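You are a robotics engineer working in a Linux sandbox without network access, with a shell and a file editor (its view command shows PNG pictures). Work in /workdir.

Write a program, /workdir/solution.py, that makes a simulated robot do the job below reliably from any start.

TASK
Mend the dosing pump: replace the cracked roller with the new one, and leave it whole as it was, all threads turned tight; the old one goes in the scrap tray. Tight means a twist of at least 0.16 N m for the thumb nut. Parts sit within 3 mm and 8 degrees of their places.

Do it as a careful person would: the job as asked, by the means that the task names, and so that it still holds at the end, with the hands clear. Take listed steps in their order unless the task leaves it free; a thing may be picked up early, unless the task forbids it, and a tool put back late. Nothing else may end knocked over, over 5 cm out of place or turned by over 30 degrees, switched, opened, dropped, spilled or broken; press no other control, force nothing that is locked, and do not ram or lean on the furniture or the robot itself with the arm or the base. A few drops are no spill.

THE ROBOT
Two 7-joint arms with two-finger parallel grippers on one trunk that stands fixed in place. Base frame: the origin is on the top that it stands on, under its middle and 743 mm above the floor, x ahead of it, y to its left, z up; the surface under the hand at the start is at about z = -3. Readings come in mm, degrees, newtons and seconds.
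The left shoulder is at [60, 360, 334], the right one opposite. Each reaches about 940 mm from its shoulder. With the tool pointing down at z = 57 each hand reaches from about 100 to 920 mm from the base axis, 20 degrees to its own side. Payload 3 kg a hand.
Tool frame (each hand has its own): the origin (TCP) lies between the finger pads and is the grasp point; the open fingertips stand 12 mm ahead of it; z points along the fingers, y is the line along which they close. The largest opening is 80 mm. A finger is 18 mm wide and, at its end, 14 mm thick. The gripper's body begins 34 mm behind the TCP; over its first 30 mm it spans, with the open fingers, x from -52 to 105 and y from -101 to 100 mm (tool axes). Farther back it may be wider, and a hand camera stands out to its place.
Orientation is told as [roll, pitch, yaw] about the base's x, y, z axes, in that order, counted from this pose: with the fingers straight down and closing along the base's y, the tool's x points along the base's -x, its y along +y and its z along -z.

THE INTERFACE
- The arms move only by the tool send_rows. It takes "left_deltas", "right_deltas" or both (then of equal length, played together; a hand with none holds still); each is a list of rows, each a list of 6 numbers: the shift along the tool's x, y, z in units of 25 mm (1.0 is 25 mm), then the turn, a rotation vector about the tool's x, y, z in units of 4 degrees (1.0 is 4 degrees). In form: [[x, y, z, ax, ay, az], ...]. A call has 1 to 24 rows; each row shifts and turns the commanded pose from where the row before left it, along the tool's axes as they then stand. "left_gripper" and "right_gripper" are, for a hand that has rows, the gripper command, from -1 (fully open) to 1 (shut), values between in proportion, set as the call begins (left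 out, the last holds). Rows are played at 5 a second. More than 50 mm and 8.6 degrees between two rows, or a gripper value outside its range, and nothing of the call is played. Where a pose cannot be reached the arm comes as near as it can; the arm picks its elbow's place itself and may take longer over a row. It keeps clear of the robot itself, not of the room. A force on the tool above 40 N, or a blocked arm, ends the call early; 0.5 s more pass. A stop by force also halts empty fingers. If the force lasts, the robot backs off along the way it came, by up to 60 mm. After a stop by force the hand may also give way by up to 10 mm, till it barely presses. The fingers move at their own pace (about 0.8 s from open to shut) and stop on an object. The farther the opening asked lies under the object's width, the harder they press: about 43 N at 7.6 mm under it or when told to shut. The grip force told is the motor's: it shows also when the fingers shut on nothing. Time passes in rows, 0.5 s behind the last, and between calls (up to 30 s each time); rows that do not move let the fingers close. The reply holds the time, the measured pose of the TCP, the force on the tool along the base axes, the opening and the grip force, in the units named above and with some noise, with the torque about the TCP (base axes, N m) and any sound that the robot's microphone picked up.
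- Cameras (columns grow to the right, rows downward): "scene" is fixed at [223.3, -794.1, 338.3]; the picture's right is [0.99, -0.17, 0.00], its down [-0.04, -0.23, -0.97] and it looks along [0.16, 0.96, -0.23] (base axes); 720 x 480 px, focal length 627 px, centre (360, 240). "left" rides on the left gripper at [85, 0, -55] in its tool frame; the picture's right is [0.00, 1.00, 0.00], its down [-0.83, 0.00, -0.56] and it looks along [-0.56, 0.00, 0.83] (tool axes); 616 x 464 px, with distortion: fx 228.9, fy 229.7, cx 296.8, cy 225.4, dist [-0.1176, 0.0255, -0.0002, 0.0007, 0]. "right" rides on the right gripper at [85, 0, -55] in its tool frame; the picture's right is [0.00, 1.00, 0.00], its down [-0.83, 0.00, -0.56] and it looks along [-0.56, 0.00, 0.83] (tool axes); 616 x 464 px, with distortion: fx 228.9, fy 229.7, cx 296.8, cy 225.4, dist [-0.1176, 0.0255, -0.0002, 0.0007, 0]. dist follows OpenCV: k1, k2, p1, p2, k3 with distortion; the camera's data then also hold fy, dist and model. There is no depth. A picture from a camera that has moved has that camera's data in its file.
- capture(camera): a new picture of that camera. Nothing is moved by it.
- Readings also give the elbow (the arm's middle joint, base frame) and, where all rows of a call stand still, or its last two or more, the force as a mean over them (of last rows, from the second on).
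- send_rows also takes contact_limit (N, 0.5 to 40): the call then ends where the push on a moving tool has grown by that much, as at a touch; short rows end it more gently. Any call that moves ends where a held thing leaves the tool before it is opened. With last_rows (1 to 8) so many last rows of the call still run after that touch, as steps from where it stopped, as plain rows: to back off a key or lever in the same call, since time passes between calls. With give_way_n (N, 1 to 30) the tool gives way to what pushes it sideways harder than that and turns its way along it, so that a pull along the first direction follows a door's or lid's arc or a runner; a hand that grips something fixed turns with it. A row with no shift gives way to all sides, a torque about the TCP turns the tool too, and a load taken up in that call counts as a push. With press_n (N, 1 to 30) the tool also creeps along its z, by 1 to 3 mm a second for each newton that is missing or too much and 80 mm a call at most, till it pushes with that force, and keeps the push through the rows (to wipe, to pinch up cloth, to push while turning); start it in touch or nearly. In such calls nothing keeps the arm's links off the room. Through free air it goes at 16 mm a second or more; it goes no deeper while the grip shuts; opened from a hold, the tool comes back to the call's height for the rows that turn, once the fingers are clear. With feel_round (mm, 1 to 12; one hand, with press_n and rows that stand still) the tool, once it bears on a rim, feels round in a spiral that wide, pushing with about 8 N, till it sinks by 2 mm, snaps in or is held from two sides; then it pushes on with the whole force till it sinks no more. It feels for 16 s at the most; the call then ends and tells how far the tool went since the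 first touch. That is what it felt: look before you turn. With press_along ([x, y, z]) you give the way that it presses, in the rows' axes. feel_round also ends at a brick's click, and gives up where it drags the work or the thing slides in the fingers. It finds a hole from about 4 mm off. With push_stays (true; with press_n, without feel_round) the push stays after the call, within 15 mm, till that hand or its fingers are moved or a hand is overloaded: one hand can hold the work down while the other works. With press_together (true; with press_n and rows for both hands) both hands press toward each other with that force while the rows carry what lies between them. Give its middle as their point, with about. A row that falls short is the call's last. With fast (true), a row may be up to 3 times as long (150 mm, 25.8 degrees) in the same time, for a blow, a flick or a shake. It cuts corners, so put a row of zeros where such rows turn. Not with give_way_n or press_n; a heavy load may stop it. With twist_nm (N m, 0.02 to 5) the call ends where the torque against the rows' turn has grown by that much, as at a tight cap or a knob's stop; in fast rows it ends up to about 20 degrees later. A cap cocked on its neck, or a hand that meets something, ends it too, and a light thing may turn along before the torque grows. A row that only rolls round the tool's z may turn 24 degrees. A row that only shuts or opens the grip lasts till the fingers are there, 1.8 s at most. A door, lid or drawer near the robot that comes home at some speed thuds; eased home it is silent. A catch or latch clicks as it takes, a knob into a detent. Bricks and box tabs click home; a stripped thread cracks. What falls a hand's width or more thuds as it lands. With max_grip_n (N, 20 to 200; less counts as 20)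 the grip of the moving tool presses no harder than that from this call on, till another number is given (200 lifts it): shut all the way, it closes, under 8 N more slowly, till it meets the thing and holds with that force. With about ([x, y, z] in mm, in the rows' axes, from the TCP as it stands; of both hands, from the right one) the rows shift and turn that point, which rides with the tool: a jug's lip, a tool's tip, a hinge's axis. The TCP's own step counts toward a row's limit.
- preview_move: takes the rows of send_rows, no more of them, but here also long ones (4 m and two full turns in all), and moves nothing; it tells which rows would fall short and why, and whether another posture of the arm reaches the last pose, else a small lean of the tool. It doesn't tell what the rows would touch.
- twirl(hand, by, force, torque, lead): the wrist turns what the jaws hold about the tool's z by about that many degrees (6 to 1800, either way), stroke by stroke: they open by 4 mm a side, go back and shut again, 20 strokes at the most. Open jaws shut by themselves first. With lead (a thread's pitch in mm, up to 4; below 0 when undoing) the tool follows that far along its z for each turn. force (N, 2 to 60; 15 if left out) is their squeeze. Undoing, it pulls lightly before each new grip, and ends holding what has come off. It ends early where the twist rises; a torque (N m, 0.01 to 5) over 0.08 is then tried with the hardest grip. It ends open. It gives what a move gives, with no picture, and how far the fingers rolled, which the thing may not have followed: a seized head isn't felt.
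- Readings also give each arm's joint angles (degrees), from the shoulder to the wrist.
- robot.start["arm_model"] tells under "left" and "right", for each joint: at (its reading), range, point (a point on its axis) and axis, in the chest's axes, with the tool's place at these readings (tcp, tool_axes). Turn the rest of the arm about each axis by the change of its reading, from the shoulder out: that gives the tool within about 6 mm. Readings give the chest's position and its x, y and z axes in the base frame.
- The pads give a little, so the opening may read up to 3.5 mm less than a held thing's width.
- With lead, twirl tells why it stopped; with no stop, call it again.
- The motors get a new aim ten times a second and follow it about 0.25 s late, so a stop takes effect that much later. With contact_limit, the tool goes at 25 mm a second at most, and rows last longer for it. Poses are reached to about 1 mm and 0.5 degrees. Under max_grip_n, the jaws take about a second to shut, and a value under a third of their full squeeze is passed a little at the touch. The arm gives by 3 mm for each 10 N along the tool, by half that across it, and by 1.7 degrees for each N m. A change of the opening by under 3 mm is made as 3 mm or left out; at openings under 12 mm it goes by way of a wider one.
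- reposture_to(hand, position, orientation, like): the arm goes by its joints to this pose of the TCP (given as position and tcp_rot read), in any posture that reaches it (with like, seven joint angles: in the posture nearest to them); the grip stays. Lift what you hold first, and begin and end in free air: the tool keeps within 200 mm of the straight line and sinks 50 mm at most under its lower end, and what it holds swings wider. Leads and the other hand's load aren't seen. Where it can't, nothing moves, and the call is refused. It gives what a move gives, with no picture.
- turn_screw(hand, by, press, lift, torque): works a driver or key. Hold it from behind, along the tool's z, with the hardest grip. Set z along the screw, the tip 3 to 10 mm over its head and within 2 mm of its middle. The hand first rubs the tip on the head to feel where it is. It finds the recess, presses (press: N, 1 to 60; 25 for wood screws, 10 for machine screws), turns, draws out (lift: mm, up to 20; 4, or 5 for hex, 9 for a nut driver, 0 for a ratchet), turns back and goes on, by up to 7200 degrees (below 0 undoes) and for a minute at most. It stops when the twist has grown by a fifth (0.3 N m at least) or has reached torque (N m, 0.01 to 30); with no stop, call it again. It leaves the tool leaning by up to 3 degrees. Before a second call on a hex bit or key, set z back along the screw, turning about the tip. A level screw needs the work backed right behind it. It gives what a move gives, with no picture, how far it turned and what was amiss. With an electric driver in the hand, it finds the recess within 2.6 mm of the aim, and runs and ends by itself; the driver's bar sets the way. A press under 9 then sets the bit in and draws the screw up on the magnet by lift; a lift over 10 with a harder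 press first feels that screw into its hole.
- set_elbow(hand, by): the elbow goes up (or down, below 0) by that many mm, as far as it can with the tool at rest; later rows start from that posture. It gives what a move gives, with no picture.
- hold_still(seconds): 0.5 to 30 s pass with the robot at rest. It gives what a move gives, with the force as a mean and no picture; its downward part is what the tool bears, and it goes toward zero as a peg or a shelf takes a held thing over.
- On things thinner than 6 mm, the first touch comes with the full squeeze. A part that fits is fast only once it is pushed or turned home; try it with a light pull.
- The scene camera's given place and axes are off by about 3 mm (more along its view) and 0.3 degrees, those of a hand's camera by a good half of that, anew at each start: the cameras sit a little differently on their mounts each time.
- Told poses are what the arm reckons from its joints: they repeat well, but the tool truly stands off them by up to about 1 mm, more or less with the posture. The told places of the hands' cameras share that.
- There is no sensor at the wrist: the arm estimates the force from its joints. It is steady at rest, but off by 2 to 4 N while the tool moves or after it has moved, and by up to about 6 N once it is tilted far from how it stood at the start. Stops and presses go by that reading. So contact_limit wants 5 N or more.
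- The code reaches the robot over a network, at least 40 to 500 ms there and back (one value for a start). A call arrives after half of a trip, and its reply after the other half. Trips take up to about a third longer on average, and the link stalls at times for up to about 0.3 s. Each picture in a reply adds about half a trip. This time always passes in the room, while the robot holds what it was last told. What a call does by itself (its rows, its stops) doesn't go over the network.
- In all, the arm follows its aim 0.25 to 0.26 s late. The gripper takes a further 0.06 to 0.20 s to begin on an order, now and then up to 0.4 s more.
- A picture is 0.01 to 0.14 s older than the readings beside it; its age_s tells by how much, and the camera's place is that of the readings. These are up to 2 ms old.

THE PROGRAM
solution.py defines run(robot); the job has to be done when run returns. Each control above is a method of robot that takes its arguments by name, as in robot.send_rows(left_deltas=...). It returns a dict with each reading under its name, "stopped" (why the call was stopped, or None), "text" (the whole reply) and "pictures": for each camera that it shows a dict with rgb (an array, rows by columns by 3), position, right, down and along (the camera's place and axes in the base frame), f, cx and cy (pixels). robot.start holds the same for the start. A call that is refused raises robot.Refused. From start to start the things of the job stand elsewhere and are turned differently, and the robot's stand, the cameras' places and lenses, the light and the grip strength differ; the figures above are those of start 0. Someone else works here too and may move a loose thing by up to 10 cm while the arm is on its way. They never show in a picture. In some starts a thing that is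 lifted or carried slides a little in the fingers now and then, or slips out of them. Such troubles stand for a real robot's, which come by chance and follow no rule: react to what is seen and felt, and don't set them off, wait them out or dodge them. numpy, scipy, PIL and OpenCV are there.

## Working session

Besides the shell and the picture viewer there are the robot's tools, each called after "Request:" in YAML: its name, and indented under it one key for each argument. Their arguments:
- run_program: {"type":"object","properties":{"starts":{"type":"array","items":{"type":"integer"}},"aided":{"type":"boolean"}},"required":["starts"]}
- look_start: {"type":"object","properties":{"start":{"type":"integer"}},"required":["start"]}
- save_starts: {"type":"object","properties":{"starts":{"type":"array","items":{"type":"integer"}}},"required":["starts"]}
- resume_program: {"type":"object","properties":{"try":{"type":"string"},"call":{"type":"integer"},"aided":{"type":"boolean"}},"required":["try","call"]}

Start 0 reads:
clock: 0.0
left_position: [477.9, 306.4, 381.9]
left_tcp_rot: [0.0, -0.1, -0.1]
left_contact_force: [0.1, -0.1, -0.1]
left_ft_torque: [0.01, 0.01, 0.0]
left_width: 80.0
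left_gripper_force: 0.0
left_joint angles: [2.1, -24.2, 4.7, 136.1, 2.0, 67.9, 5.5]
left_elbow: [5.1, 355.0, 656.1]
right_position: [552.9, -126.8, 358.9]
right_tcp_rot: [0.0, 0.1, 0.0]
right_contact_force: [0.3, 0.4, 0.4]
right_ft_torque: [-0.05, 0.02, 0.01]
right_width: 80.0
right_gripper_force: 0.1
right_joint angles: [20.8, -1.5, 4.5, 116.3, 0.1, 65.3, 25.3]
right_elbow: [127.1, -328.0, 651.9]
chest position: [-0.1, 0.0, 333.8]
chest axes: [[1.0, 0.0, 0.0], [0.0, 1.0, 0.0], [0.0, 0.0, 1.0]]
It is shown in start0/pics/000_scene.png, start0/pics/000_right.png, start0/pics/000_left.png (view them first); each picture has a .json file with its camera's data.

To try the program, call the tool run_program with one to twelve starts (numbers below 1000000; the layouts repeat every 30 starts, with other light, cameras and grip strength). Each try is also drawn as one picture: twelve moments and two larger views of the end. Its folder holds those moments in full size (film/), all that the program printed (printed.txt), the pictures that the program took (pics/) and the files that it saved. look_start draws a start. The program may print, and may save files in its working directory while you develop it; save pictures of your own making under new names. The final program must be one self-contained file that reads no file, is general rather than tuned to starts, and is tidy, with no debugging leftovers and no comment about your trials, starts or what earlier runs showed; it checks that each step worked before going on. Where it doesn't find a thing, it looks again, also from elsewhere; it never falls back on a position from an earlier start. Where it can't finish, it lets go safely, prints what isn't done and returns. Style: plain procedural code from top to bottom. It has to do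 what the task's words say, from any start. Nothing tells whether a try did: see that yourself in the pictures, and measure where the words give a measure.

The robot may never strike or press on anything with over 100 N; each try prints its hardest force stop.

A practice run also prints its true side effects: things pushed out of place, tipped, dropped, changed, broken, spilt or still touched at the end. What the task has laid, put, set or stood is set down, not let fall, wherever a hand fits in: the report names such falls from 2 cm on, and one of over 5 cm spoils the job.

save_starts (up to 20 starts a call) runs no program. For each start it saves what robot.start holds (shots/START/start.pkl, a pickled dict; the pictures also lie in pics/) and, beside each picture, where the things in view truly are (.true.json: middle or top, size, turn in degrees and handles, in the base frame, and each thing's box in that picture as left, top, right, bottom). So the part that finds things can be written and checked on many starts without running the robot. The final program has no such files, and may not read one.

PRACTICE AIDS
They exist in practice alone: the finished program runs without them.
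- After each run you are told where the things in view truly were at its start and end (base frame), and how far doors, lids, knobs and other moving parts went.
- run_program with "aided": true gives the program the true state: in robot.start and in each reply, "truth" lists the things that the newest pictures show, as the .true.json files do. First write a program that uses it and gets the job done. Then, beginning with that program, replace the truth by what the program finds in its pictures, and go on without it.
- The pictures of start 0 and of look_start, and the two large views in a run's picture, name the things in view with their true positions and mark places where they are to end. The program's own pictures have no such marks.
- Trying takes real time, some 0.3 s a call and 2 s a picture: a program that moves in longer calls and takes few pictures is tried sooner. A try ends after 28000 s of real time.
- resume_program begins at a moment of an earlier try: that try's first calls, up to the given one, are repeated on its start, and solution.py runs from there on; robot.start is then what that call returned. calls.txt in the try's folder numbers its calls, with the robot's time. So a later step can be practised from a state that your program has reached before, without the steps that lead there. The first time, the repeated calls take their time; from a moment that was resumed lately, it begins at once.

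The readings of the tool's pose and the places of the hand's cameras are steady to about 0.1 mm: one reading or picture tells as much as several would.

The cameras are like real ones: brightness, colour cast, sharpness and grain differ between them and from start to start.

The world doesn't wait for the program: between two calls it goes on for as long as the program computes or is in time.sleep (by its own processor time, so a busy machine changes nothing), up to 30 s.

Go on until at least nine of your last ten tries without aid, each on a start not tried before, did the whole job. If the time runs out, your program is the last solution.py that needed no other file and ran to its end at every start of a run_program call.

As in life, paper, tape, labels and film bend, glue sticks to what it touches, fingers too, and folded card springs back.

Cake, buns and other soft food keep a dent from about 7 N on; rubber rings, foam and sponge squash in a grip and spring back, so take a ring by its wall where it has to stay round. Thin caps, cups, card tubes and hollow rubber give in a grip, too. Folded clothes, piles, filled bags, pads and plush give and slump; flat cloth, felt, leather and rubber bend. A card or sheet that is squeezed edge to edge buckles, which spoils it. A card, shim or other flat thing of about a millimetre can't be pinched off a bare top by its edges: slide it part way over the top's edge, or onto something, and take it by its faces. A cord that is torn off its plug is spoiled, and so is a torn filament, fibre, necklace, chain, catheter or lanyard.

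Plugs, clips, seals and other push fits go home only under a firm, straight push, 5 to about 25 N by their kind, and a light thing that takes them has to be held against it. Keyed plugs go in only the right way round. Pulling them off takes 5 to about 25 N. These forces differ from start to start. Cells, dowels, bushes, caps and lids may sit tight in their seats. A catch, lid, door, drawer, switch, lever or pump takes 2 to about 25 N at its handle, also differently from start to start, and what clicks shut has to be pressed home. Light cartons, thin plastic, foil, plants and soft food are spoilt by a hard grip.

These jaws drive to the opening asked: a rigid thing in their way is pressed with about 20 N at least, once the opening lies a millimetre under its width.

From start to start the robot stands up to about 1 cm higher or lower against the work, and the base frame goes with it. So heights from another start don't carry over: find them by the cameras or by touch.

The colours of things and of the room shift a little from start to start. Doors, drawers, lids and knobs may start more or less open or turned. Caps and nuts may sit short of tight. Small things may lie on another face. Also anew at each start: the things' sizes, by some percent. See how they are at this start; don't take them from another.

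```bash
cd /workdir; ls -laR . | head -50; cat start0/pics/*.json; nproc; free -g; python3 -c "import cv2, numpy, scipy; print(cv2.__version__, numpy.__version__, scipy.__version__)"
```

```text
.:
total 16
drwxr-xr-x  4 agent agent 4096 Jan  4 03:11 .
drwxr-xr-x 22 root  root  4096 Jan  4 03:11 ..
drwxr-xr-x  2 agent agent 4096 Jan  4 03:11 pics
drwxr-xr-x  3 agent agent 4096 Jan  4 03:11 start0

./pics:
total 8
drwxr-xr-x 2 agent agent 4096 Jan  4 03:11 .
drwxr-xr-x 4 agent agent 4096 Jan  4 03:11 ..

./start0:
total 12
drwxr-xr-x 3 agent agent 4096 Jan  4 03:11 .
drwxr-xr-x 4 agent agent 4096 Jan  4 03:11 ..
drwxr-xr-x 2 agent agent 4096 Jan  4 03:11 pics

./start0/pics:
total 1292
drwxr-xr-x 2 agent agent   4096 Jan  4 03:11 .
drwxr-xr-x 3 agent agent   4096 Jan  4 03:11 ..
-rw-r--r-- 1 agent agent    270 Jan  1  1970 000_left.json
-rw-r--r-- 1 agent agent 428979 Jan  1  1970 000_left.png
-rw-r--r-- 1 agent agent    273 Jan  1  1970 000_right.json
-rw-r--r-- 1 agent agent 356995 Jan  1  1970 000_right.png
-rw-r--r-- 1 agent agent    196 Jan  1  1970 000_scene.json
-rw-r--r-- 1 agent agent 511182 Jan  1  1970 000_scene.png
{"position": [393.2, 306.2, 437.5], "right": [0.0023, 1.0, -0.0015], "down": [0.826, -0.001, 0.5636], "along": [0.5637, -0.0026, -0.826], "f": 228.9, "cx": 296.8, "cy": 225.4, "fy": 229.7, "dist": [-0.1176, 0.0255, -0.0002, 0.0007, 0], "model": "radial", "age_s": 0.025}{"position": [467.8, -127.0, 415.6], "right": [0.0015, 1.0, -0.0031], "down": [0.8277, 0.0005, 0.5612], "along": [0.5611, -0.0034, -0.8277], "f": 228.9, "cx": 296.8, "cy": 225.4, "fy": 229.7, "dist": [-0.1176, 0.0255, -0.0002, 0.0007, 0], "model": "radial", "age_s": 0.022}{"position": [223.3, -794.1, 338.3], "right": [0.9859, -0.1674, 0.0], "down": [-0.0389, -0.2289, -0.9727], "along":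 [0.1628, 0.9589, -0.2322], "f": 626.9, "cx": 360.0, "cy": 240.0, "age_s": 0.041}2
               total        used        free      shared  buff/cache   available
Mem:               3           0           3           0           0           3
Swap:              0           0           0
4.12.0 2.3.5 1.16.1
```

View /workdir/start0/pics/000_scene.png

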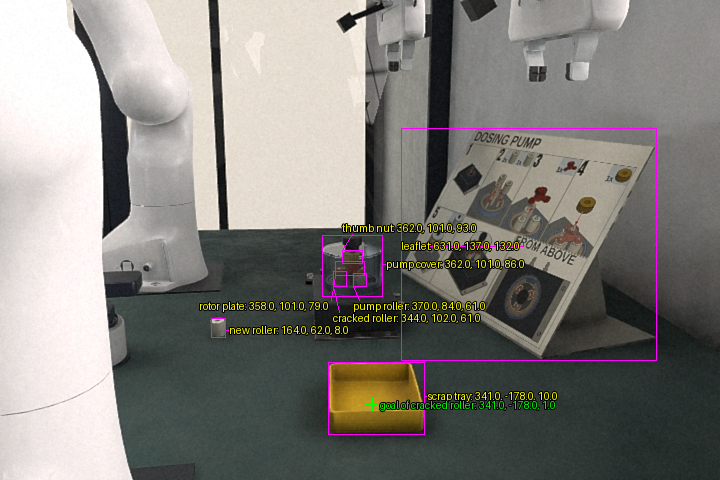

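View /workdir/start0/pics/000_right.png

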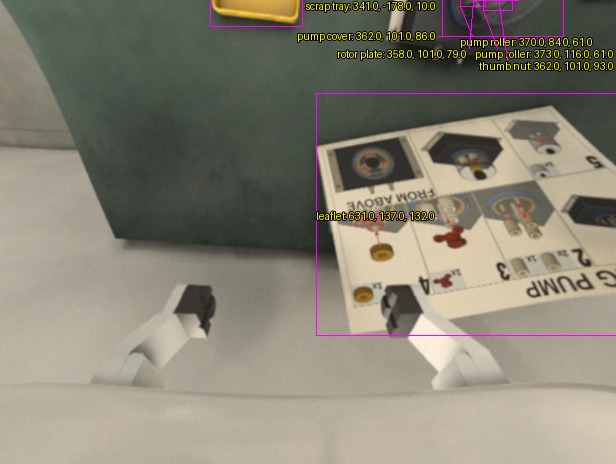

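View /workdir/start0/pics/000_left.png

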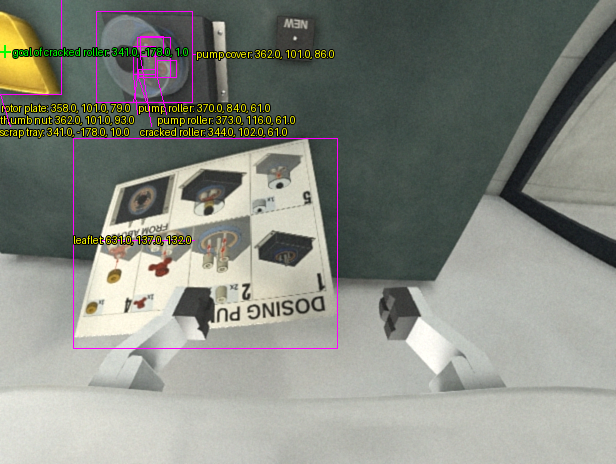

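Request:
save_starts:
  starts: [0,1,2,3,4,5,6,7,8,9,10,11,12,13,14,15,16,17,18,19]

```text
shots/0: start.pkl, pics/000_scene.true.json, pics/000_right.true.json, pics/000_left.true.json
shots/1: start.pkl, pics/000_scene.true.json, pics/000_right.true.json, pics/000_left.true.json
shots/2: start.pkl, pics/000_scene.true.json, pics/000_right.true.json, pics/000_left.true.json
shots/3: start.pkl, pics/000_scene.true.json, pics/000_right.true.json, pics/000_left.true.json
shots/4: start.pkl, pics/000_scene.true.json, pics/000_right.true.json, pics/000_left.true.json
shots/5: start.pkl, pics/000_scene.true.json, pics/000_right.true.json, pics/000_left.true.json
shots/6: start.pkl, pics/000_scene.true.json, pics/000_right.true.json, pics/000_left.true.json
shots/7: start.pkl, pics/000_scene.true.json, pics/000_right.true.json, pics/000_left.true.json
shots/8: start.pkl, pics/000_scene.true.json, pics/000_right.true.json, pics/000_left.true.json
shots/9: start.pkl, pics/000_scene.true.json, pics/000_right.true.json, pics/000_left.true.json
shots/10: start.pkl, pics/000_scene.true.json, pics/000_right.true.json, pics/000_left.true.json
shots/11: start.pkl, pics/000_scene.true.json, pics/000_right.true.json, pics/000_left.true.json
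shots/12: start.pkl, pics/000_scene.true.json, pics/000_right.true.json, pics/000_left.true.json
shots/13: start.pkl, pics/000_scene.true.json, pics/000_right.true.json, pics/000_left.true.json
shots/14: start.pkl, pics/000_scene.true.json, pics/000_right.true.json, pics/000_left.true.json
shots/15: start.pkl, pics/000_scene.true.json, pics/000_right.true.json, pics/000_left.true.json
shots/16: start.pkl, pics/000_scene.true.json, pics/000_right.true.json, pics/000_left.true.json
shots/17: start.pkl, pics/000_scene.true.json, pics/000_right.true.json, pics/000_left.true.json
shots/18: start.pkl, pics/000_scene.true.json, pics/000_right.true.json, pics/000_left.true.json
shots/19: start.pkl, pics/000_scene.true.json, pics/000_right.true.json, pics/000_left.true.json
```

```bash
cd /workdir; ls shots/0 shots/0/pics; cat shots/0/pics/000_scene.true.json; echo; python3 -c "
import pickle
d=pickle.load(open('shots/0/start.pkl','rb'))
for k,v in d.items():
    if k!='pictures': print(k,':',v)
print({k:{a:(b if a!='rgb' else b.shape) for a,b in v.items()} for k,v in d['pictures'].items()})
"
```

```text
shots/0:
pics
start.pkl

shots/0/pics:
000_left.json
000_left.png
000_left.true.json
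000_right.json
000_right.png
000_right.true.json
000_scene.json
000_scene.png
000_scene.true.json
{"time_s": 0.0, "things": [{"name": "new roller", "centre": [164.0, 62.0, 8.0], "size": [20.0, 20.0, 22.0], "yaw": -17.0, "tilt": 0, "foot_top_z": [-3.0, 19.0], "box": [211, 318, 225, 337]}, {"name": "pump roller", "centre": [370.0, 84.0, 61.0], "size": [20.0, 20.0, 22.0], "yaw": -94.0, "tilt": 0, "foot_top_z": [50.0, 72.0], "box": [353, 273, 366, 286]}, {"name": "pump roller", "centre": [373.0, 116.0, 61.0], "size": [20.0, 20.0, 22.0], "yaw": -94.0, "tilt": 0, "foot_top_z": [50.0, 72.0]}, {"name": "rotor plate", "centre": [358.0, 101.0, 79.0], "size": [47.0, 43.0, 15.0], "yaw": -94.0, "tilt": 0, "foot_top_z": [72.0, 87.0], "box": [335, 261, 364, 275]}, {"name": "thumb nut", "centre": [362.0, 101.0, 93.0], "size": [29.0, 29.0, 15.0], "yaw": -94.0, "tilt": 0, "foot_top_z": [85.0, 100.0], "box": [342, 250, 362, 263]}, {"name": "pump cover", "centre": [362.0, 101.0, 86.0], "size": [90.0, 90.0, 78.0], "yaw": -94.0, "tilt": 0, "foot_top_z": [46.0, 125.0], "box": [322, 235, 382, 296]}, {"name": "cracked roller", "centre": [344.0, 102.0, 61.0], "size": [20.0, 20.0, 22.0], "yaw": -94.0, "tilt": 0, "foot_top_z": [50.0, 72.0], "box": [333, 271, 346, 286]}, {"name": "scrap", "top": [341.0, -178.0, 1.0], "size": [110.0, 91.0], "yaw": -97.0}, {"name": "leaflet", "centre": [631.0, 137.0, 132.0], "size": [427.0, 196.0, 270.0], "yaw": -78.0, "tilt": 0, "foot_top_z": [-3.0, 267.0], "box": [401, 128, 656, 360]}, {"name": "scrap tray", "centre": [341.0, -178.0, 10.0], "size": [116.0, 97.0, 26.0], "yaw": -97.0, "tilt": 0, "foot_top_z": [-3.0, 24.0], "box": [328, 362, 424, 434]}]}
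stopped : None
text : clock: 0.0
left_position: [477.9, 306.4, 381.9]
left_tcp_rot: [0.0, -0.1, -0.1]
left_contact_force: [0.1, -0.1, -0.1]
left_ft_torque: [0.01, 0.01, 0.0]
left_width: 80.0
left_gripper_force: 0.0
left_joint angles: [2.1, -24.2, 4.7, 136.1, 2.0, 67.9, 5.5]
left_elbow: [5.1, 355.0, 656.1]
right_position: [552.9, -126.8, 358.9]
right_tcp_rot: [0.0, 0.1, 0.0]
right_contact_force: [0.3, 0.4, 0.4]
right_ft_torque: [-0.05, 0.02, 0.01]
right_width: 80.0
right_gripper_force: 0.1
right_joint angles: [20.8, -1.5, 4.5, 116.3, 0.1, 65.3, 25.3]
right_elbow: [127.1, -328.0, 651.9]
chest position: [-0.1, 0.0, 333.8]
chest axes: [[1.0, 0.0, 0.0], [0.0, 1.0, 0.0], [0.0, 0.0, 1.0]]
clock : 0.0
left_position : [477.9, 306.4, 381.9]
left_tcp_rot : [0.0, -0.1, -0.1]
left_contact_force : [0.1, -0.1, -0.1]
left_ft_torque : [0.01, 0.01, 0.0]
left_width : 80.0
left_gripper_force : 0.0
left_joint angles : [2.1, -24.2, 4.7, 136.1, 2.0, 67.9, 5.5]
left_elbow : [5.1, 355.0, 656.1]
right_position : [552.9, -126.8, 358.9]
right_tcp_rot : [0.0, 0.1, 0.0]
right_contact_force : [0.3, 0.4, 0.4]
right_ft_torque : [-0.05, 0.02, 0.01]
right_width : 80.0
right_gripper_force : 0.1
right_joint angles : [20.8, -1.5, 4.5, 116.3, 0.1, 65.3, 25.3]
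right_elbow : [127.1, -328.0, 651.9]
chest position : [-0.1, 0.0, 333.8]
chest axes : [[1.0, 0.0, 0.0], [0.0, 1.0, 0.0], [0.0, 0.0, 1.0]]
arm_model : {'left': {'at': [2.07, -24.22, 4.66, 136.13, 2.02, 67.95, 5.5], 'range': [[-164.0, 164.0], [-99.0, 99.0], [-164.0, 164.0], [6.0, 174.0], [-164.0, 164.0], [-33.0, 179.0], [-209.0, 119.0]], 'point': [[60.0, 360.0, 0.0], [60.0, 360.0, 0.0], [-69.6, 364.7, 288.2], [5.1, 355.3, 322.0], [390.0, 314.8, 254.8], [390.0, 314.8, 254.8], [477.7, 306.4, 147.9]], 'axis': [[0.0, 0.0, -1.0], [0.0362, 0.9993, 0.0], [0.41, -0.0148, -0.912], [0.1102, 0.9934, 0.0334], [-0.9231, 0.0898, 0.374], [0.0971, 0.9953, 0.0007], [-0.0016, -0.0005, 1.0]], 'slides': [False, False, False, False, False, False, False], 'tcp': [477.9, 306.4, 47.9], 'tool_axes': [[-1.0, 0.0013, -0.0016], [0.0013, 1.0, 0.0006], [0.0016, 0.0005, -1.0]]}, 'right': {'at': [20.76, -1.47, 4.51, 116.26, 0.12, 65.29, 25.26], 'range': [[-164.0, 164.0], [-99.0, 99.0], [-164.0, 164.0], [6.0, 174.0], [-164.0, 164.0], [-33.0, 179.0], [-209.0, 119.0]], 'point': [[60.0, -360.0, 0.0], [60.0, -360.0, 0.0], [52.4, -362.9, 315.9], [127.0, -327.7, 318.0], [473.6, -164.2, 231.9], [473.6, -164.2, 231.9], [553.1, -126.8, 124.8]], 'axis': [[0.0, 0.0, 1.0], [-0.3545, 0.9351, 0.0], [-0.0241, -0.0091, 0.9997], [-0.4269, 0.9043, -0.002], [0.8213, 0.3868, -0.4194], [-0.4262, 0.9046, -0.0002], [-0.0012, -0.0008, -1.0]], 'slides': [False, False, False, False, False, False, False], 'tcp': [552.9, -126.9, 24.8], 'tool_axes': [[-1.0, 0.0006, 0.0012], [0.0006, 1.0, -0.0008], [-0.0012, -0.0008, -1.0]]}}
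{'scene': {'position': array([ 223.3, -794.1,  338.3]), 'right': array([ 0.9859, -0.1674,  0.    ]), 'down': array([-0.0389, -0.2289, -0.9727]), 'along': array([ 0.1628,  0.9589, -0.2322]), 'f': 626.9, 'cx': 360.0, 'cy': 240.0, 'age_s': 0.041, 'rgb': (480, 720, 3)}, 'right': {'position': array([ 467.8, -127. ,  415.6]), 'right': array([ 0.0015,  1.    , -0.0031]), 'down': array([8.277e-01, 5.000e-04, 5.612e-01]), 'along': array([ 0.5611, -0.0034, -0.8277]), 'f': 228.9, 'cx': 296.8, 'cy': 225.4, 'fy': 229.7, 'dist': array([-0.1176,  0.0255, -0.0002,  0.0007,  0.    ]), 'model': 'radial', 'age_s': 0.022, 'rgb': (464, 616, 3)}, 'left': {'position': array([393.2, 306.2, 437.5]), 'right': array([ 0.0023,  1.    , -0.0015]), 'down': array([ 0.826 , -0.001 ,  0.5636]), 'along': array([ 0.5637, -0.0026, -0.826 ]), 'f': 228.9, 'cx': 296.8, 'cy': 225.4, 'fy': 229.7, 'dist': array([-0.1176,  0.0255, -0.0002,  0.0007,  0.    ]), 'model': 'radial', 'age_s': 0.025, 'rgb': (464, 616, 3)}}
```

```bash
cd /workdir; mkdir -p dev; cat > dev/mont.py <<'E'
import sys, cv2, numpy as np
def montage(ims, cols, w=None):
    if w: ims=[cv2.resize(i,(w,int(i.shape[0]*w/i.shape[1])),interpolation=cv2.INTER_AREA if w<i.shape[1] else cv2.INTER_CUBIC) for i in ims]
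    H=max(i.shape[0] for i in ims); W=max(i.shape[1] for i in ims)
    rows=(len(ims)+cols-1)//cols
    out=np.zeros((rows*H,cols*W,3),np.uint8)
    for k,i in enumerate(ims):
        out[k//cols*H:k//cols*H+i.shape[0],k%cols*W:k%cols*W+i.shape[1]]=i
    return out
if __name__=='__main__':
    out=sys.argv[1]; cols=int(sys.argv[2]); w=int(sys.argv[3])
    cv2.imwrite(out,montage([cv2.imread(p) for p in sys.argv[4:]],cols,w))
E
python3 dev/mont.py dev/m.png 4 480 $(for i in 0 1 2 3 4 5 6 7 8 9 10 11; do echo shots/$i/pics/000_scene.png; done)
python3 - <<'E'
import json,glob
for s in range(20):
    T={}
    for c in ['scene','left','right']:
        for t in json.load(open(f'shots/{s}/pics/000_{c}.true.json'))['things']:
            T[(t['name'],tuple(t.get('centre',t.get('top'))))]=t
    print('---',s)
    for k,t in T.items():
        if t['name'] in('scrap',): continue
        print('  ',t['name'],t.get('centre'),t['size'],t['yaw'],t.get('foot_top_z'), t.get('tilt') or '')
E
```

```text
--- 0
   new roller [164.0, 62.0, 8.0] [20.0, 20.0, 22.0] -17.0 [-3.0, 19.0] 
   pump roller [370.0, 84.0, 61.0] [20.0, 20.0, 22.0] -94.0 [50.0, 72.0] 
   pump roller [373.0, 116.0, 61.0] [20.0, 20.0, 22.0] -94.0 [50.0, 72.0] 
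   rotor plate [358.0, 101.0, 79.0] [47.0, 43.0, 15.0] -94.0 [72.0, 87.0] 
   thumb nut [362.0, 101.0, 93.0] [29.0, 29.0, 15.0] -94.0 [85.0, 100.0] 
   pump cover [362.0, 101.0, 86.0] [90.0, 90.0, 78.0] -94.0 [46.0, 125.0] 
   cracked roller [344.0, 102.0, 61.0] [20.0, 20.0, 22.0] -94.0 [50.0, 72.0] 
   leaflet [631.0, 137.0, 132.0] [427.0, 196.0, 270.0] -78.0 [-3.0, 267.0] 
   scrap tray [341.0, -178.0, 10.0] [116.0, 97.0, 26.0] -97.0 [-3.0, 24.0] 
--- 1
   new roller [257.0, 141.0, 6.0] [19.0, 19.0, 21.0] 3.0 [-5.0, 16.0] 
   pump roller [375.0, 74.0, 56.0] [19.0, 19.0, 21.0] -92.0 [46.0, 66.0] 
   pump roller [376.0, 105.0, 56.0] [19.0, 19.0, 21.0] -92.0 [46.0, 66.0] 
   rotor plate [362.0, 90.0, 74.0] [45.0, 41.0, 15.0] -92.0 [66.0, 81.0] 
   thumb nut [367.0, 90.0, 86.0] [28.0, 28.0, 14.0] -92.0 [79.0, 93.0] 
   pump cover [367.0, 90.0, 80.0] [86.0, 86.0, 75.0] -92.0 [42.0, 117.0] 
   cracked roller [349.0, 90.0, 56.0] [19.0, 19.0, 21.0] -92.0 [46.0, 66.0] 
   leaflet [670.0, 36.0, 119.0] [391.0, 179.0, 247.0] -102.0 [-5.0, 242.0] 
--- 2
   new roller [392.0, 70.0, 4.0] [19.0, 19.0, 21.0] -98.0 [-6.0, 14.0] 90
   pump roller [316.0, 9.0, 55.0] [19.0, 19.0, 21.0] -95.0 [45.0, 66.0] 
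   pump roller [319.0, 40.0, 55.0] [19.0, 19.0, 21.0] -95.0 [45.0, 66.0] 
   rotor plate [304.0, 26.0, 73.0] [45.0, 41.0, 15.0] -95.0 [66.0, 80.0] 
   thumb nut [309.0, 25.0, 86.0] [28.0, 28.0, 14.0] -95.0 [79.0, 93.0] 
   pump cover [309.0, 25.0, 79.0] [86.0, 86.0, 75.0] -95.0 [42.0, 116.0] 
   cracked roller [291.0, 27.0, 55.0] [19.0, 19.0, 21.0] -95.0 [45.0, 66.0] 
   leaflet [549.0, 52.0, 121.0] [402.0, 184.0, 254.0] -84.0 [-5.0, 248.0] 
   scrap tray [282.0, -253.0, 8.0] [114.0, 95.0, 26.0] -98.0 [-5.0, 21.0] 
--- 3
   new roller [371.0, 185.0, 8.0] [20.0, 20.0, 22.0] 39.0 [-3.0, 19.0] 
   pump roller [332.0, 37.0, 62.0] [20.0, 20.0, 22.0] -97.0 [51.0, 73.0] 
   pump roller [336.0, 70.0, 62.0] [20.0, 20.0, 22.0] -97.0 [51.0, 73.0] 
   rotor plate [320.0, 55.0, 81.0] [48.0, 43.0, 16.0] -97.0 [73.0, 89.0] 
   thumb nut [324.0, 55.0, 95.0] [30.0, 30.0, 15.0] -97.0 [87.0, 102.0] 
   pump cover [324.0, 55.0, 87.0] [92.0, 92.0, 80.0] -97.0 [47.0, 127.0] 
   cracked roller [305.0, 57.0, 62.0] [20.0, 20.0, 22.0] -97.0 [51.0, 73.0] 
   leaflet [584.0, 52.0, 141.0] [455.0, 208.0, 287.0] -113.0 [-3.0, 284.0] 
--- 4
   new roller [398.0, 304.0, 1.0] [20.0, 20.0, 22.0] 160.0 [-9.0, 12.0] 
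   pump roller [348.0, 49.0, 54.0] [20.0, 20.0, 22.0] -88.0 [43.0, 65.0] 
   pump roller [347.0, 81.0, 54.0] [20.0, 20.0, 22.0] -88.0 [43.0, 65.0] 
   rotor plate [334.0, 65.0, 73.0] [47.0, 43.0, 15.0] -88.0 [65.0, 80.0] 
   thumb nut [338.0, 65.0, 86.0] [29.0, 29.0, 15.0] -88.0 [79.0, 93.0] 
   pump cover [338.0, 65.0, 79.0] [90.0, 90.0, 78.0] -88.0 [40.0, 118.0] 
   cracked roller [320.0, 64.0, 54.0] [20.0, 20.0, 22.0] -88.0 [43.0, 65.0] 
   leaflet [627.0, 100.0, 118.0] [403.0, 185.0, 254.0] -107.0 [-9.0, 245.0] 
   scrap tray [347.0, -215.0, 5.0] [113.0, 97.0, 28.0] -91.0 [-9.0, 18.0] 
--- 5
   new roller [329.0, 138.0, 7.0] [19.0, 19.0, 21.0] -149.0 [-3.0, 17.0] 
   pump roller [327.0, -4.0, 57.0] [19.0, 19.0, 21.0] -96.0 [47.0, 68.0] 
   pump roller [330.0, 26.0, 57.0] [19.0, 19.0, 21.0] -96.0 [47.0, 68.0] 
   rotor plate [315.0, 12.0, 75.0] [45.0, 41.0, 15.0] -96.0 [68.0, 82.0] 
   thumb nut [320.0, 12.0, 88.0] [28.0, 28.0, 14.0] -96.0 [81.0, 95.0] 
   pump cover [320.0, 12.0, 81.0] [86.0, 86.0, 75.0] -96.0 [44.0, 118.0] 
   cracked roller [302.0, 14.0, 57.0] [19.0, 19.0, 21.0] -96.0 [47.0, 68.0] 
   leaflet [533.0, -97.0, 130.0] [422.0, 194.0, 267.0] -100.0 [-3.0, 263.0] 
   scrap tray [289.0, -266.0, 10.0] [113.0, 98.0, 27.0] -99.0 [-3.0, 23.0] 
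--- 6
   new roller [274.0, 348.0, 3.0] [19.0, 19.0, 21.0] -98.0 [-7.0, 13.0] 
   pump roller [339.0, 89.0, 53.0] [19.0, 19.0, 21.0] -97.0 [43.0, 64.0] 
   pump roller [342.0, 119.0, 53.0] [19.0, 19.0, 21.0] -97.0 [43.0, 64.0] 
   rotor plate [327.0, 105.0, 71.0] [45.0, 41.0, 15.0] -97.0 [64.0, 78.0] 
   thumb nut [332.0, 105.0, 84.0] [28.0, 28.0, 14.0] -97.0 [77.0, 91.0] 
   pump cover [332.0, 105.0, 77.0] [86.0, 86.0, 75.0] -97.0 [40.0, 114.0] 
   cracked roller [314.0, 107.0, 53.0] [19.0, 19.0, 21.0] -97.0 [43.0, 64.0] 
   leaflet [544.0, -25.0, 127.0] [425.0, 195.0, 268.0] -111.0 [-7.0, 261.0] 
--- 7
   new roller [236.0, 335.0, 5.0] [19.0, 19.0, 21.0] -149.0 [-6.0, 15.0] 
   pump roller [292.0, 48.0, 55.0] [19.0, 19.0, 21.0] -85.0 [45.0, 66.0] 
   pump roller [290.0, 79.0, 55.0] [19.0, 19.0, 21.0] -85.0 [45.0, 66.0] 
   rotor plate [278.0, 62.0, 73.0] [45.0, 41.0, 15.0] -85.0 [66.0, 80.0] 
   thumb nut [282.0, 62.0, 86.0] [28.0, 28.0, 14.0] -85.0 [79.0, 93.0] 
   pump cover [282.0, 62.0, 79.0] [87.0, 87.0, 75.0] -85.0 [41.0, 117.0] 
   cracked roller [264.0, 61.0, 55.0] [19.0, 19.0, 21.0] -85.0 [45.0, 66.0] 
   leaflet [550.0, 40.0, 132.0] [436.0, 200.0, 275.0] -65.0 [-6.0, 270.0] 
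--- 8
   new roller [459.0, 396.0, 5.0] [19.0, 19.0, 21.0] 101.0 [-5.0, 16.0] 
   pump roller [336.0, 95.0, 57.0] [19.0, 19.0, 21.0] -92.0 [46.0, 67.0] 
   pump roller [337.0, 126.0, 57.0] [19.0, 19.0, 21.0] -92.0 [46.0, 67.0] 
   rotor plate [323.0, 111.0, 74.0] [46.0, 41.0, 15.0] -92.0 [67.0, 82.0] 
   thumb nut [328.0, 111.0, 88.0] [29.0, 29.0, 14.0] -92.0 [80.0, 95.0] 
   pump cover [328.0, 111.0, 81.0] [88.0, 88.0, 76.0] -92.0 [43.0, 119.0] 
   cracked roller [309.0, 112.0, 57.0] [19.0, 19.0, 21.0] -92.0 [46.0, 67.0] 
   leaflet [567.0, 134.0, 128.0] [421.0, 193.0, 266.0] -86.0 [-5.0, 260.0] 
   scrap tray [317.0, -169.0, 8.0] [111.0, 98.0, 27.0] -95.0 [-5.0, 21.0] 
--- 9
   new roller [462.0, -73.0, 3.0] [19.0, 19.0, 21.0] 106.0 [-8.0, 13.0] 
   pump roller [383.0, 56.0, 55.0] [19.0, 19.0, 21.0] -93.0 [44.0, 65.0] 
   pump roller [385.0, 88.0, 55.0] [19.0, 19.0, 21.0] -93.0 [44.0, 65.0] 
   rotor plate [370.0, 73.0, 73.0] [46.0, 42.0, 15.0] -93.0 [65.0, 80.0] 
   thumb nut [375.0, 73.0, 86.0] [29.0, 29.0, 14.0] -93.0 [79.0, 93.0] 
   pump cover [375.0, 73.0, 79.0] [89.0, 89.0, 77.0] -93.0 [40.0, 117.0] 
   cracked roller [357.0, 74.0, 55.0] [19.0, 19.0, 21.0] -93.0 [44.0, 65.0] 
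   leaflet [651.0, -73.0, 118.0] [399.0, 183.0, 252.0] -103.0 [-8.0, 244.0] 
   scrap tray [359.0, -207.0, 5.0] [111.0, 96.0, 26.0] -96.0 [-8.0, 18.0] 
--- 10
   pump roller [373.0, -42.0, 52.0] [19.0, 19.0, 20.0] -86.0 [42.0, 62.0] 
   pump roller [371.0, -11.0, 52.0] [19.0, 19.0, 20.0] -86.0 [42.0, 62.0] 
   rotor plate [359.0, -28.0, 69.0] [45.0, 40.0, 15.0] -86.0 [62.0, 77.0] 
   thumb nut [363.0, -27.0, 82.0] [28.0, 28.0, 14.0] -86.0 [75.0, 89.0] 
   pump cover [363.0, -27.0, 75.0] [86.0, 86.0, 74.0] -86.0 [38.0, 112.0] 
   cracked roller [345.0, -29.0, 52.0] [19.0, 19.0, 20.0] -86.0 [42.0, 62.0] 
   leaflet [577.0, -89.0, 132.0] [445.0, 204.0, 281.0] -86.0 [-9.0, 272.0] 
   scrap tray [381.0, -307.0, 5.0] [116.0, 94.0, 28.0] -89.0 [-9.0, 19.0] 
--- 11
   new roller [401.0, 151.0, 8.0] [19.0, 19.0, 20.0] 134.0 [-2.0, 19.0] 
   pump roller [293.0, 80.0, 58.0] [19.0, 19.0, 20.0] -92.0 [48.0, 69.0] 
   pump roller [293.0, 111.0, 58.0] [19.0, 19.0, 20.0] -92.0 [48.0, 69.0] 
   rotor plate [280.0, 96.0, 76.0] [44.0, 40.0, 14.0] -92.0 [69.0, 83.0] 
   thumb nut [284.0, 96.0, 88.0] [28.0, 28.0, 14.0] -92.0 [82.0, 95.0] 
   pump cover [284.0, 96.0, 82.0] [86.0, 86.0, 74.0] -92.0 [45.0, 119.0] 
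   cracked roller [267.0, 96.0, 58.0] [19.0, 19.0, 20.0] -92.0 [48.0, 69.0] 
   leaflet [590.0, 22.0, 122.0] [392.0, 180.0, 248.0] -77.0 [-2.0, 246.0] 
--- 12
   new roller [147.0, 118.0, 5.0] [19.0, 19.0, 21.0] 95.0 [-5.0, 16.0] 
   pump roller [284.0, 103.0, 56.0] [19.0, 19.0, 21.0] -87.0 [46.0, 66.0] 
   pump roller [282.0, 134.0, 56.0] [19.0, 19.0, 21.0] -87.0 [46.0, 66.0] 
   rotor plate [269.0, 117.0, 73.0] [45.0, 41.0, 15.0] -87.0 [66.0, 81.0] 
   thumb nut [274.0, 118.0, 86.0] [28.0, 28.0, 14.0] -87.0 [79.0, 93.0] 
   pump cover [274.0, 118.0, 79.0] [86.0, 86.0, 75.0] -87.0 [42.0, 117.0] 
   cracked roller [256.0, 117.0, 56.0] [19.0, 19.0, 21.0] -87.0 [46.0, 66.0] 
   leaflet [559.0, 53.0, 127.0] [418.0, 192.0, 264.0] -69.0 [-5.0, 259.0] 
--- 13
   new roller [216.0, 103.0, 7.0] [19.0, 19.0, 21.0] 57.0 [-3.0, 17.0] 
   pump roller [366.0, 118.0, 57.0] [19.0, 19.0, 21.0] -93.0 [47.0, 68.0] 
   pump roller [367.0, 149.0, 57.0] [19.0, 19.0, 21.0] -93.0 [47.0, 68.0] 
   rotor plate [353.0, 134.0, 75.0] [45.0, 41.0, 15.0] -93.0 [68.0, 82.0] 
   thumb nut [358.0, 134.0, 88.0] [28.0, 28.0, 14.0] -93.0 [81.0, 95.0] 
   pump cover [358.0, 134.0, 81.0] [87.0, 87.0, 75.0] -93.0 [44.0, 118.0] 
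   cracked roller [340.0, 135.0, 57.0] [19.0, 19.0, 21.0] -93.0 [47.0, 68.0] 
   leaflet [696.0, 114.0, 126.0] [409.0, 188.0, 258.0] -94.0 [-3.0, 255.0] 
   scrap tray [342.0, -146.0, 10.0] [119.0, 96.0, 26.0] -96.0 [-3.0, 23.0] 
--- 14
   new roller [362.0, 312.0, 7.0] [20.0, 20.0, 22.0] -153.0 [-4.0, 18.0] 
   pump roller [350.0, -18.0, 61.0] [20.0, 20.0, 22.0] -96.0 [50.0, 72.0] 
   pump roller [354.0, 14.0, 61.0] [20.0, 20.0, 22.0] -96.0 [50.0, 72.0] 
   rotor plate [338.0, 0.0, 80.0] [48.0, 43.0, 16.0] -96.0 [72.0, 87.0] 
   thumb nut [343.0, -1.0, 93.0] [30.0, 30.0, 15.0] -96.0 [86.0, 101.0] 
   pump cover [343.0, -1.0, 86.0] [92.0, 92.0, 80.0] -96.0 [46.0, 126.0] 
   cracked roller [324.0, 1.0, 61.0] [20.0, 20.0, 22.0] -96.0 [50.0, 72.0] 
   leaflet [568.0, 26.0, 130.0] [424.0, 194.0, 268.0] -113.0 [-4.0, 264.0] 
   scrap tray [312.0, -279.0, 10.0] [119.0, 92.0, 28.0] -99.0 [-4.0, 24.0] 
--- 15
   new roller [267.0, -36.0, 7.0] [20.0, 20.0, 22.0] 20.0 [-7.0, 22.0] 18
   pump roller [326.0, 42.0, 58.0] [20.0, 20.0, 22.0] -93.0 [48.0, 69.0] 
   pump roller [327.0, 75.0, 58.0] [20.0, 20.0, 22.0] -93.0 [48.0, 69.0] 
   rotor plate [312.0, 59.0, 77.0] [48.0, 43.0, 15.0] -93.0 [69.0, 85.0] 
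   thumb nut [317.0, 59.0, 91.0] [30.0, 30.0, 15.0] -93.0 [83.0, 98.0] 
   pump cover [317.0, 59.0, 83.0] [92.0, 92.0, 79.0] -93.0 [44.0, 123.0] 
   cracked roller [298.0, 60.0, 58.0] [20.0, 20.0, 22.0] -93.0 [48.0, 69.0] 
   leaflet [582.0, 125.0, 137.0] [453.0, 208.0, 286.0] -82.0 [-6.0, 280.0] 
   scrap tray [305.0, -221.0, 7.0] [111.0, 96.0, 27.0] -96.0 [-6.0, 20.0] 
--- 16
   new roller [214.0, 145.0, 10.0] [20.0, 20.0, 22.0] -96.0 [0.0, 21.0] 
   pump roller [317.0, -2.0, 63.0] [20.0, 20.0, 22.0] -94.0 [53.0, 74.0] 
   rotor plate [302.0, -18.0, 82.0] [47.0, 43.0, 15.0] -94.0 [74.0, 89.0] 
   thumb nut [306.0, -18.0, 95.0] [29.0, 29.0, 15.0] -94.0 [88.0, 103.0] 
   pump cover [306.0, -18.0, 88.0] [91.0, 91.0, 78.0] -94.0 [49.0, 127.0] 
   cracked roller [288.0, -17.0, 63.0] [20.0, 20.0, 22.0] -94.0 [53.0, 74.0] 
   leaflet [559.0, -160.0, 137.0] [435.0, 199.0, 275.0] -106.0 [0.0, 274.0] 
   scrap tray [286.0, -297.0, 13.0] [112.0, 95.0, 28.0] -97.0 [0.0, 27.0] 
--- 17
   new roller [265.0, 188.0, 8.0] [19.0, 19.0, 21.0] -91.0 [-3.0, 18.0] 
   pump roller [351.0, 98.0, 60.0] [19.0, 19.0, 21.0] -96.0 [49.0, 70.0] 
   pump roller [354.0, 130.0, 60.0] [19.0, 19.0, 21.0] -96.0 [49.0, 70.0] 
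   rotor plate [339.0, 115.0, 78.0] [46.0, 42.0, 15.0] -96.0 [70.0, 85.0] 
   thumb nut [343.0, 115.0, 91.0] [29.0, 29.0, 14.0] -96.0 [84.0, 98.0] 
   pump cover [343.0, 115.0, 84.0] [89.0, 89.0, 77.0] -96.0 [45.0, 122.0] 
   cracked roller [325.0, 117.0, 60.0] [19.0, 19.0, 21.0] -96.0 [49.0, 70.0] 
   leaflet [614.0, 165.0, 127.0] [411.0, 188.0, 259.0] -116.0 [-3.0, 257.0] 
--- 18
   new roller [214.0, 258.0, 1.0] [19.0, 19.0, 21.0] 30.0 [-9.0, 12.0] 
   pump roller [262.0, 117.0, 52.0] [19.0, 19.0, 21.0] -83.0 [42.0, 63.0] 
   pump roller [259.0, 148.0, 52.0] [19.0, 19.0, 21.0] -83.0 [42.0, 63.0] 
   rotor plate [247.0, 131.0, 70.0] [45.0, 41.0, 15.0] -83.0 [63.0, 77.0] 
   thumb nut [252.0, 132.0, 83.0] [28.0, 28.0, 14.0] -83.0 [76.0, 90.0] 
   pump cover [252.0, 132.0, 76.0] [87.0, 87.0, 75.0] -83.0 [38.0, 114.0] 
   cracked roller [234.0, 130.0, 52.0] [19.0, 19.0, 21.0] -83.0 [42.0, 63.0] 
   leaflet [475.0, 160.0, 117.0] [400.0, 183.0, 252.0] -86.0 [-9.0, 244.0] 
--- 19
   new roller [287.0, 298.0, 3.0] [20.0, 20.0, 22.0] 80.0 [-8.0, 14.0] 
   pump roller [375.0, -1.0, 57.0] [20.0, 20.0, 22.0] -83.0 [46.0, 68.0] 
   pump roller [371.0, 31.0, 57.0] [20.0, 20.0, 22.0] -83.0 [46.0, 68.0] 
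   rotor plate [359.0, 13.0, 76.0] [48.0, 43.0, 16.0] -83.0 [68.0, 84.0] 
   thumb nut [363.0, 14.0, 89.0] [30.0, 30.0, 15.0] -83.0 [82.0, 97.0] 
   pump cover [363.0, 14.0, 82.0] [92.0, 92.0, 80.0] -83.0 [42.0, 122.0] 
   cracked roller [345.0, 12.0, 57.0] [20.0, 20.0, 22.0] -83.0 [46.0, 68.0] 
   leaflet [613.0, -20.0, 128.0] [429.0, 197.0, 271.0] -72.0 [-8.0, 264.0] 
   scrap tray [396.0, -264.0, 6.0] [115.0, 93.0, 26.0] -86.0 [-8.0, 19.0] 
```

View /workdir/dev/m.png

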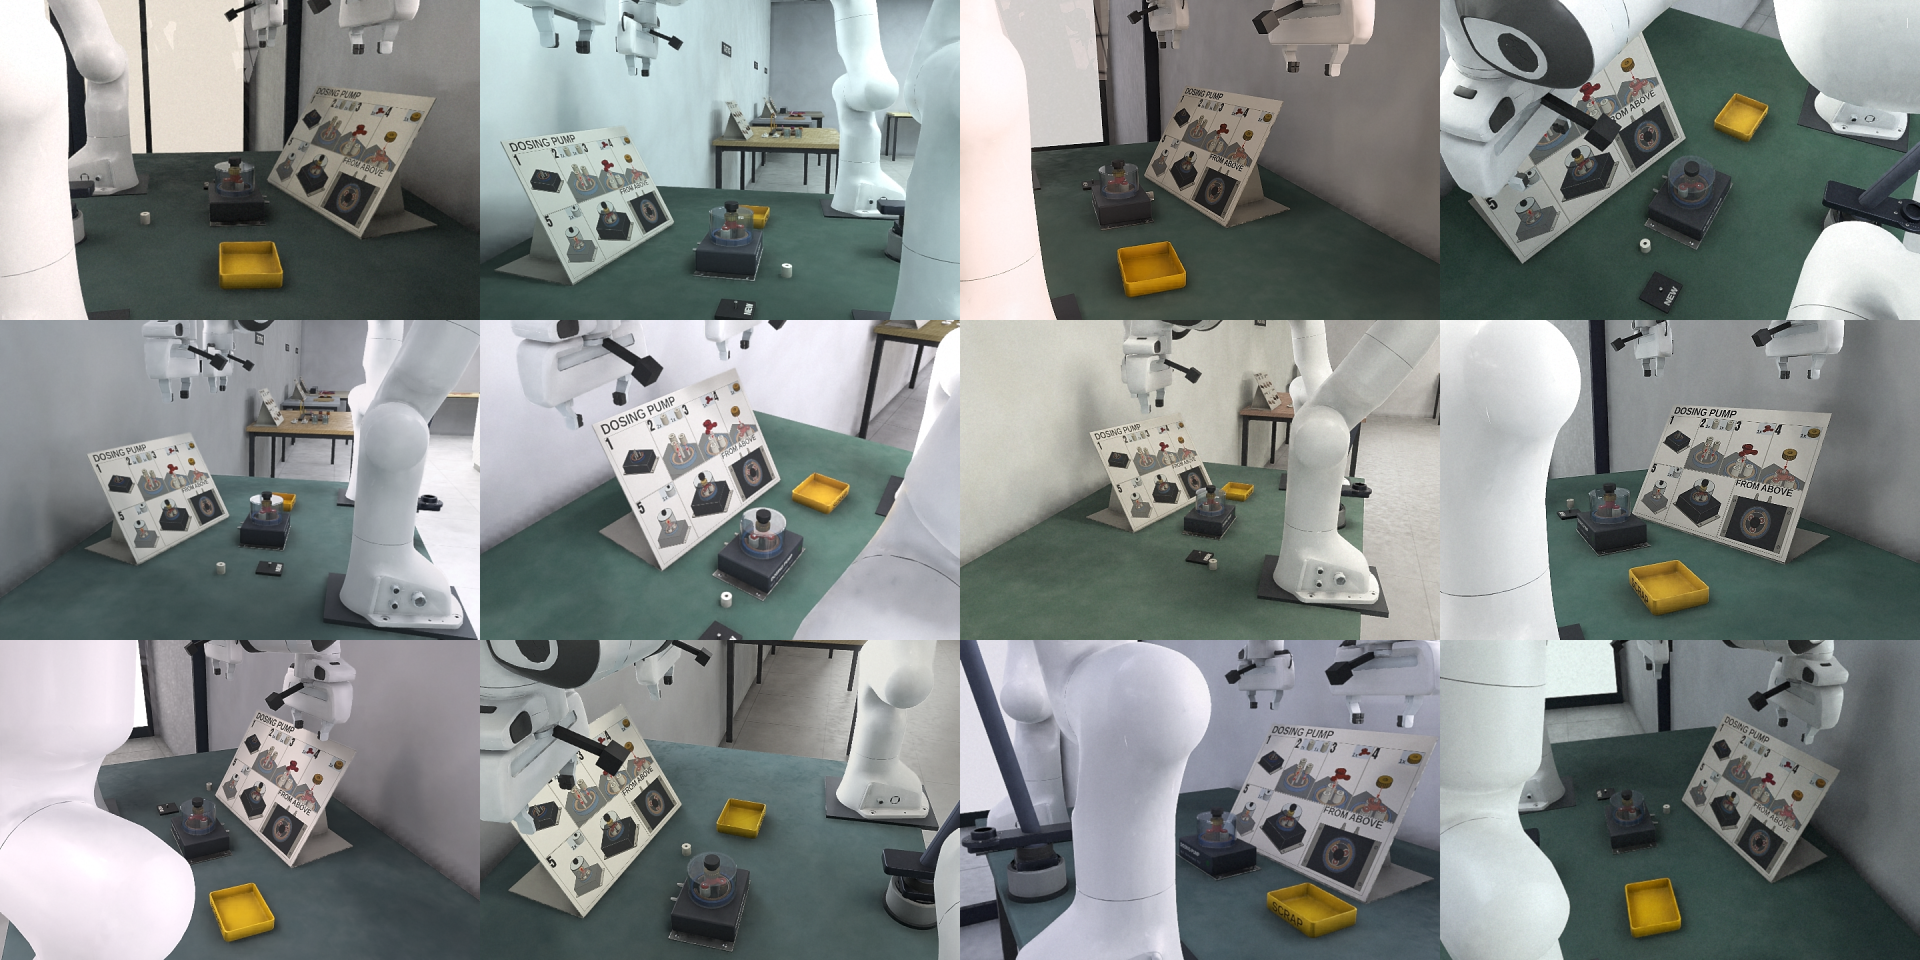

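Request:
save_starts:
  starts: [20,21,22,23,24,25,26,27,28,29,30,31,32,33,34,35,36,37,38,39]

```text
shots/20: start.pkl, pics/000_scene.true.json, pics/000_right.true.json, pics/000_left.true.json
shots/21: start.pkl, pics/000_scene.true.json, pics/000_right.true.json, pics/000_left.true.json
shots/22: start.pkl, pics/000_scene.true.json, pics/000_right.true.json, pics/000_left.true.json
shots/23: start.pkl, pics/000_scene.true.json, pics/000_right.true.json, pics/000_left.true.json
shots/24: start.pkl, pics/000_scene.true.json, pics/000_right.true.json, pics/000_left.true.json
shots/25: start.pkl, pics/000_scene.true.json, pics/000_right.true.json, pics/000_left.true.json
shots/26: start.pkl, pics/000_scene.true.json, pics/000_right.true.json, pics/000_left.true.json
shots/27: start.pkl, pics/000_scene.true.json, pics/000_right.true.json, pics/000_left.true.json
shots/28: start.pkl, pics/000_scene.true.json, pics/000_right.true.json, pics/000_left.true.json
shots/29: start.pkl, pics/000_scene.true.json, pics/000_right.true.json, pics/000_left.true.json
shots/30: start.pkl, pics/000_scene.true.json, pics/000_right.true.json, pics/000_left.true.json
shots/31: start.pkl, pics/000_scene.true.json, pics/000_right.true.json, pics/000_left.true.json
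shots/32: start.pkl, pics/000_scene.true.json, pics/000_right.true.json, pics/000_left.true.json
shots/33: start.pkl, pics/000_scene.true.json, pics/000_right.true.json, pics/000_left.true.json
shots/34: start.pkl, pics/000_scene.true.json, pics/000_right.true.json, pics/000_left.true.json
shots/35: start.pkl, pics/000_scene.true.json, pics/000_right.true.json, pics/000_left.true.json
shots/36: start.pkl, pics/000_scene.true.json, pics/000_right.true.json, pics/000_left.true.json
shots/37: start.pkl, pics/000_scene.true.json, pics/000_right.true.json, pics/000_left.true.json
shots/38: start.pkl, pics/000_scene.true.json, pics/000_right.true.json, pics/000_left.true.json
shots/39: start.pkl, pics/000_scene.true.json, pics/000_right.true.json, pics/000_left.true.json
```

```bash
cd /workdir; python3 - <<'E'
import cv2
a=cv2.imread('shots/7/pics/000_scene.png')[110:390,280:610]
b=cv2.imread('shots/5/pics/000_scene.png')[60:430,160:520]
a=cv2.resize(a,None,fx=3,fy=3,interpolation=cv2.INTER_CUBIC)
b=cv2.resize(b,None,fx=2.7,fy=2.7,interpolation=cv2.INTER_CUBIC)
import sys; sys.path.insert(0,'dev')
from mont import montage
cv2.imwrite('dev/m.png',montage([a,b],2))
E
```

```text
(no output)
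```

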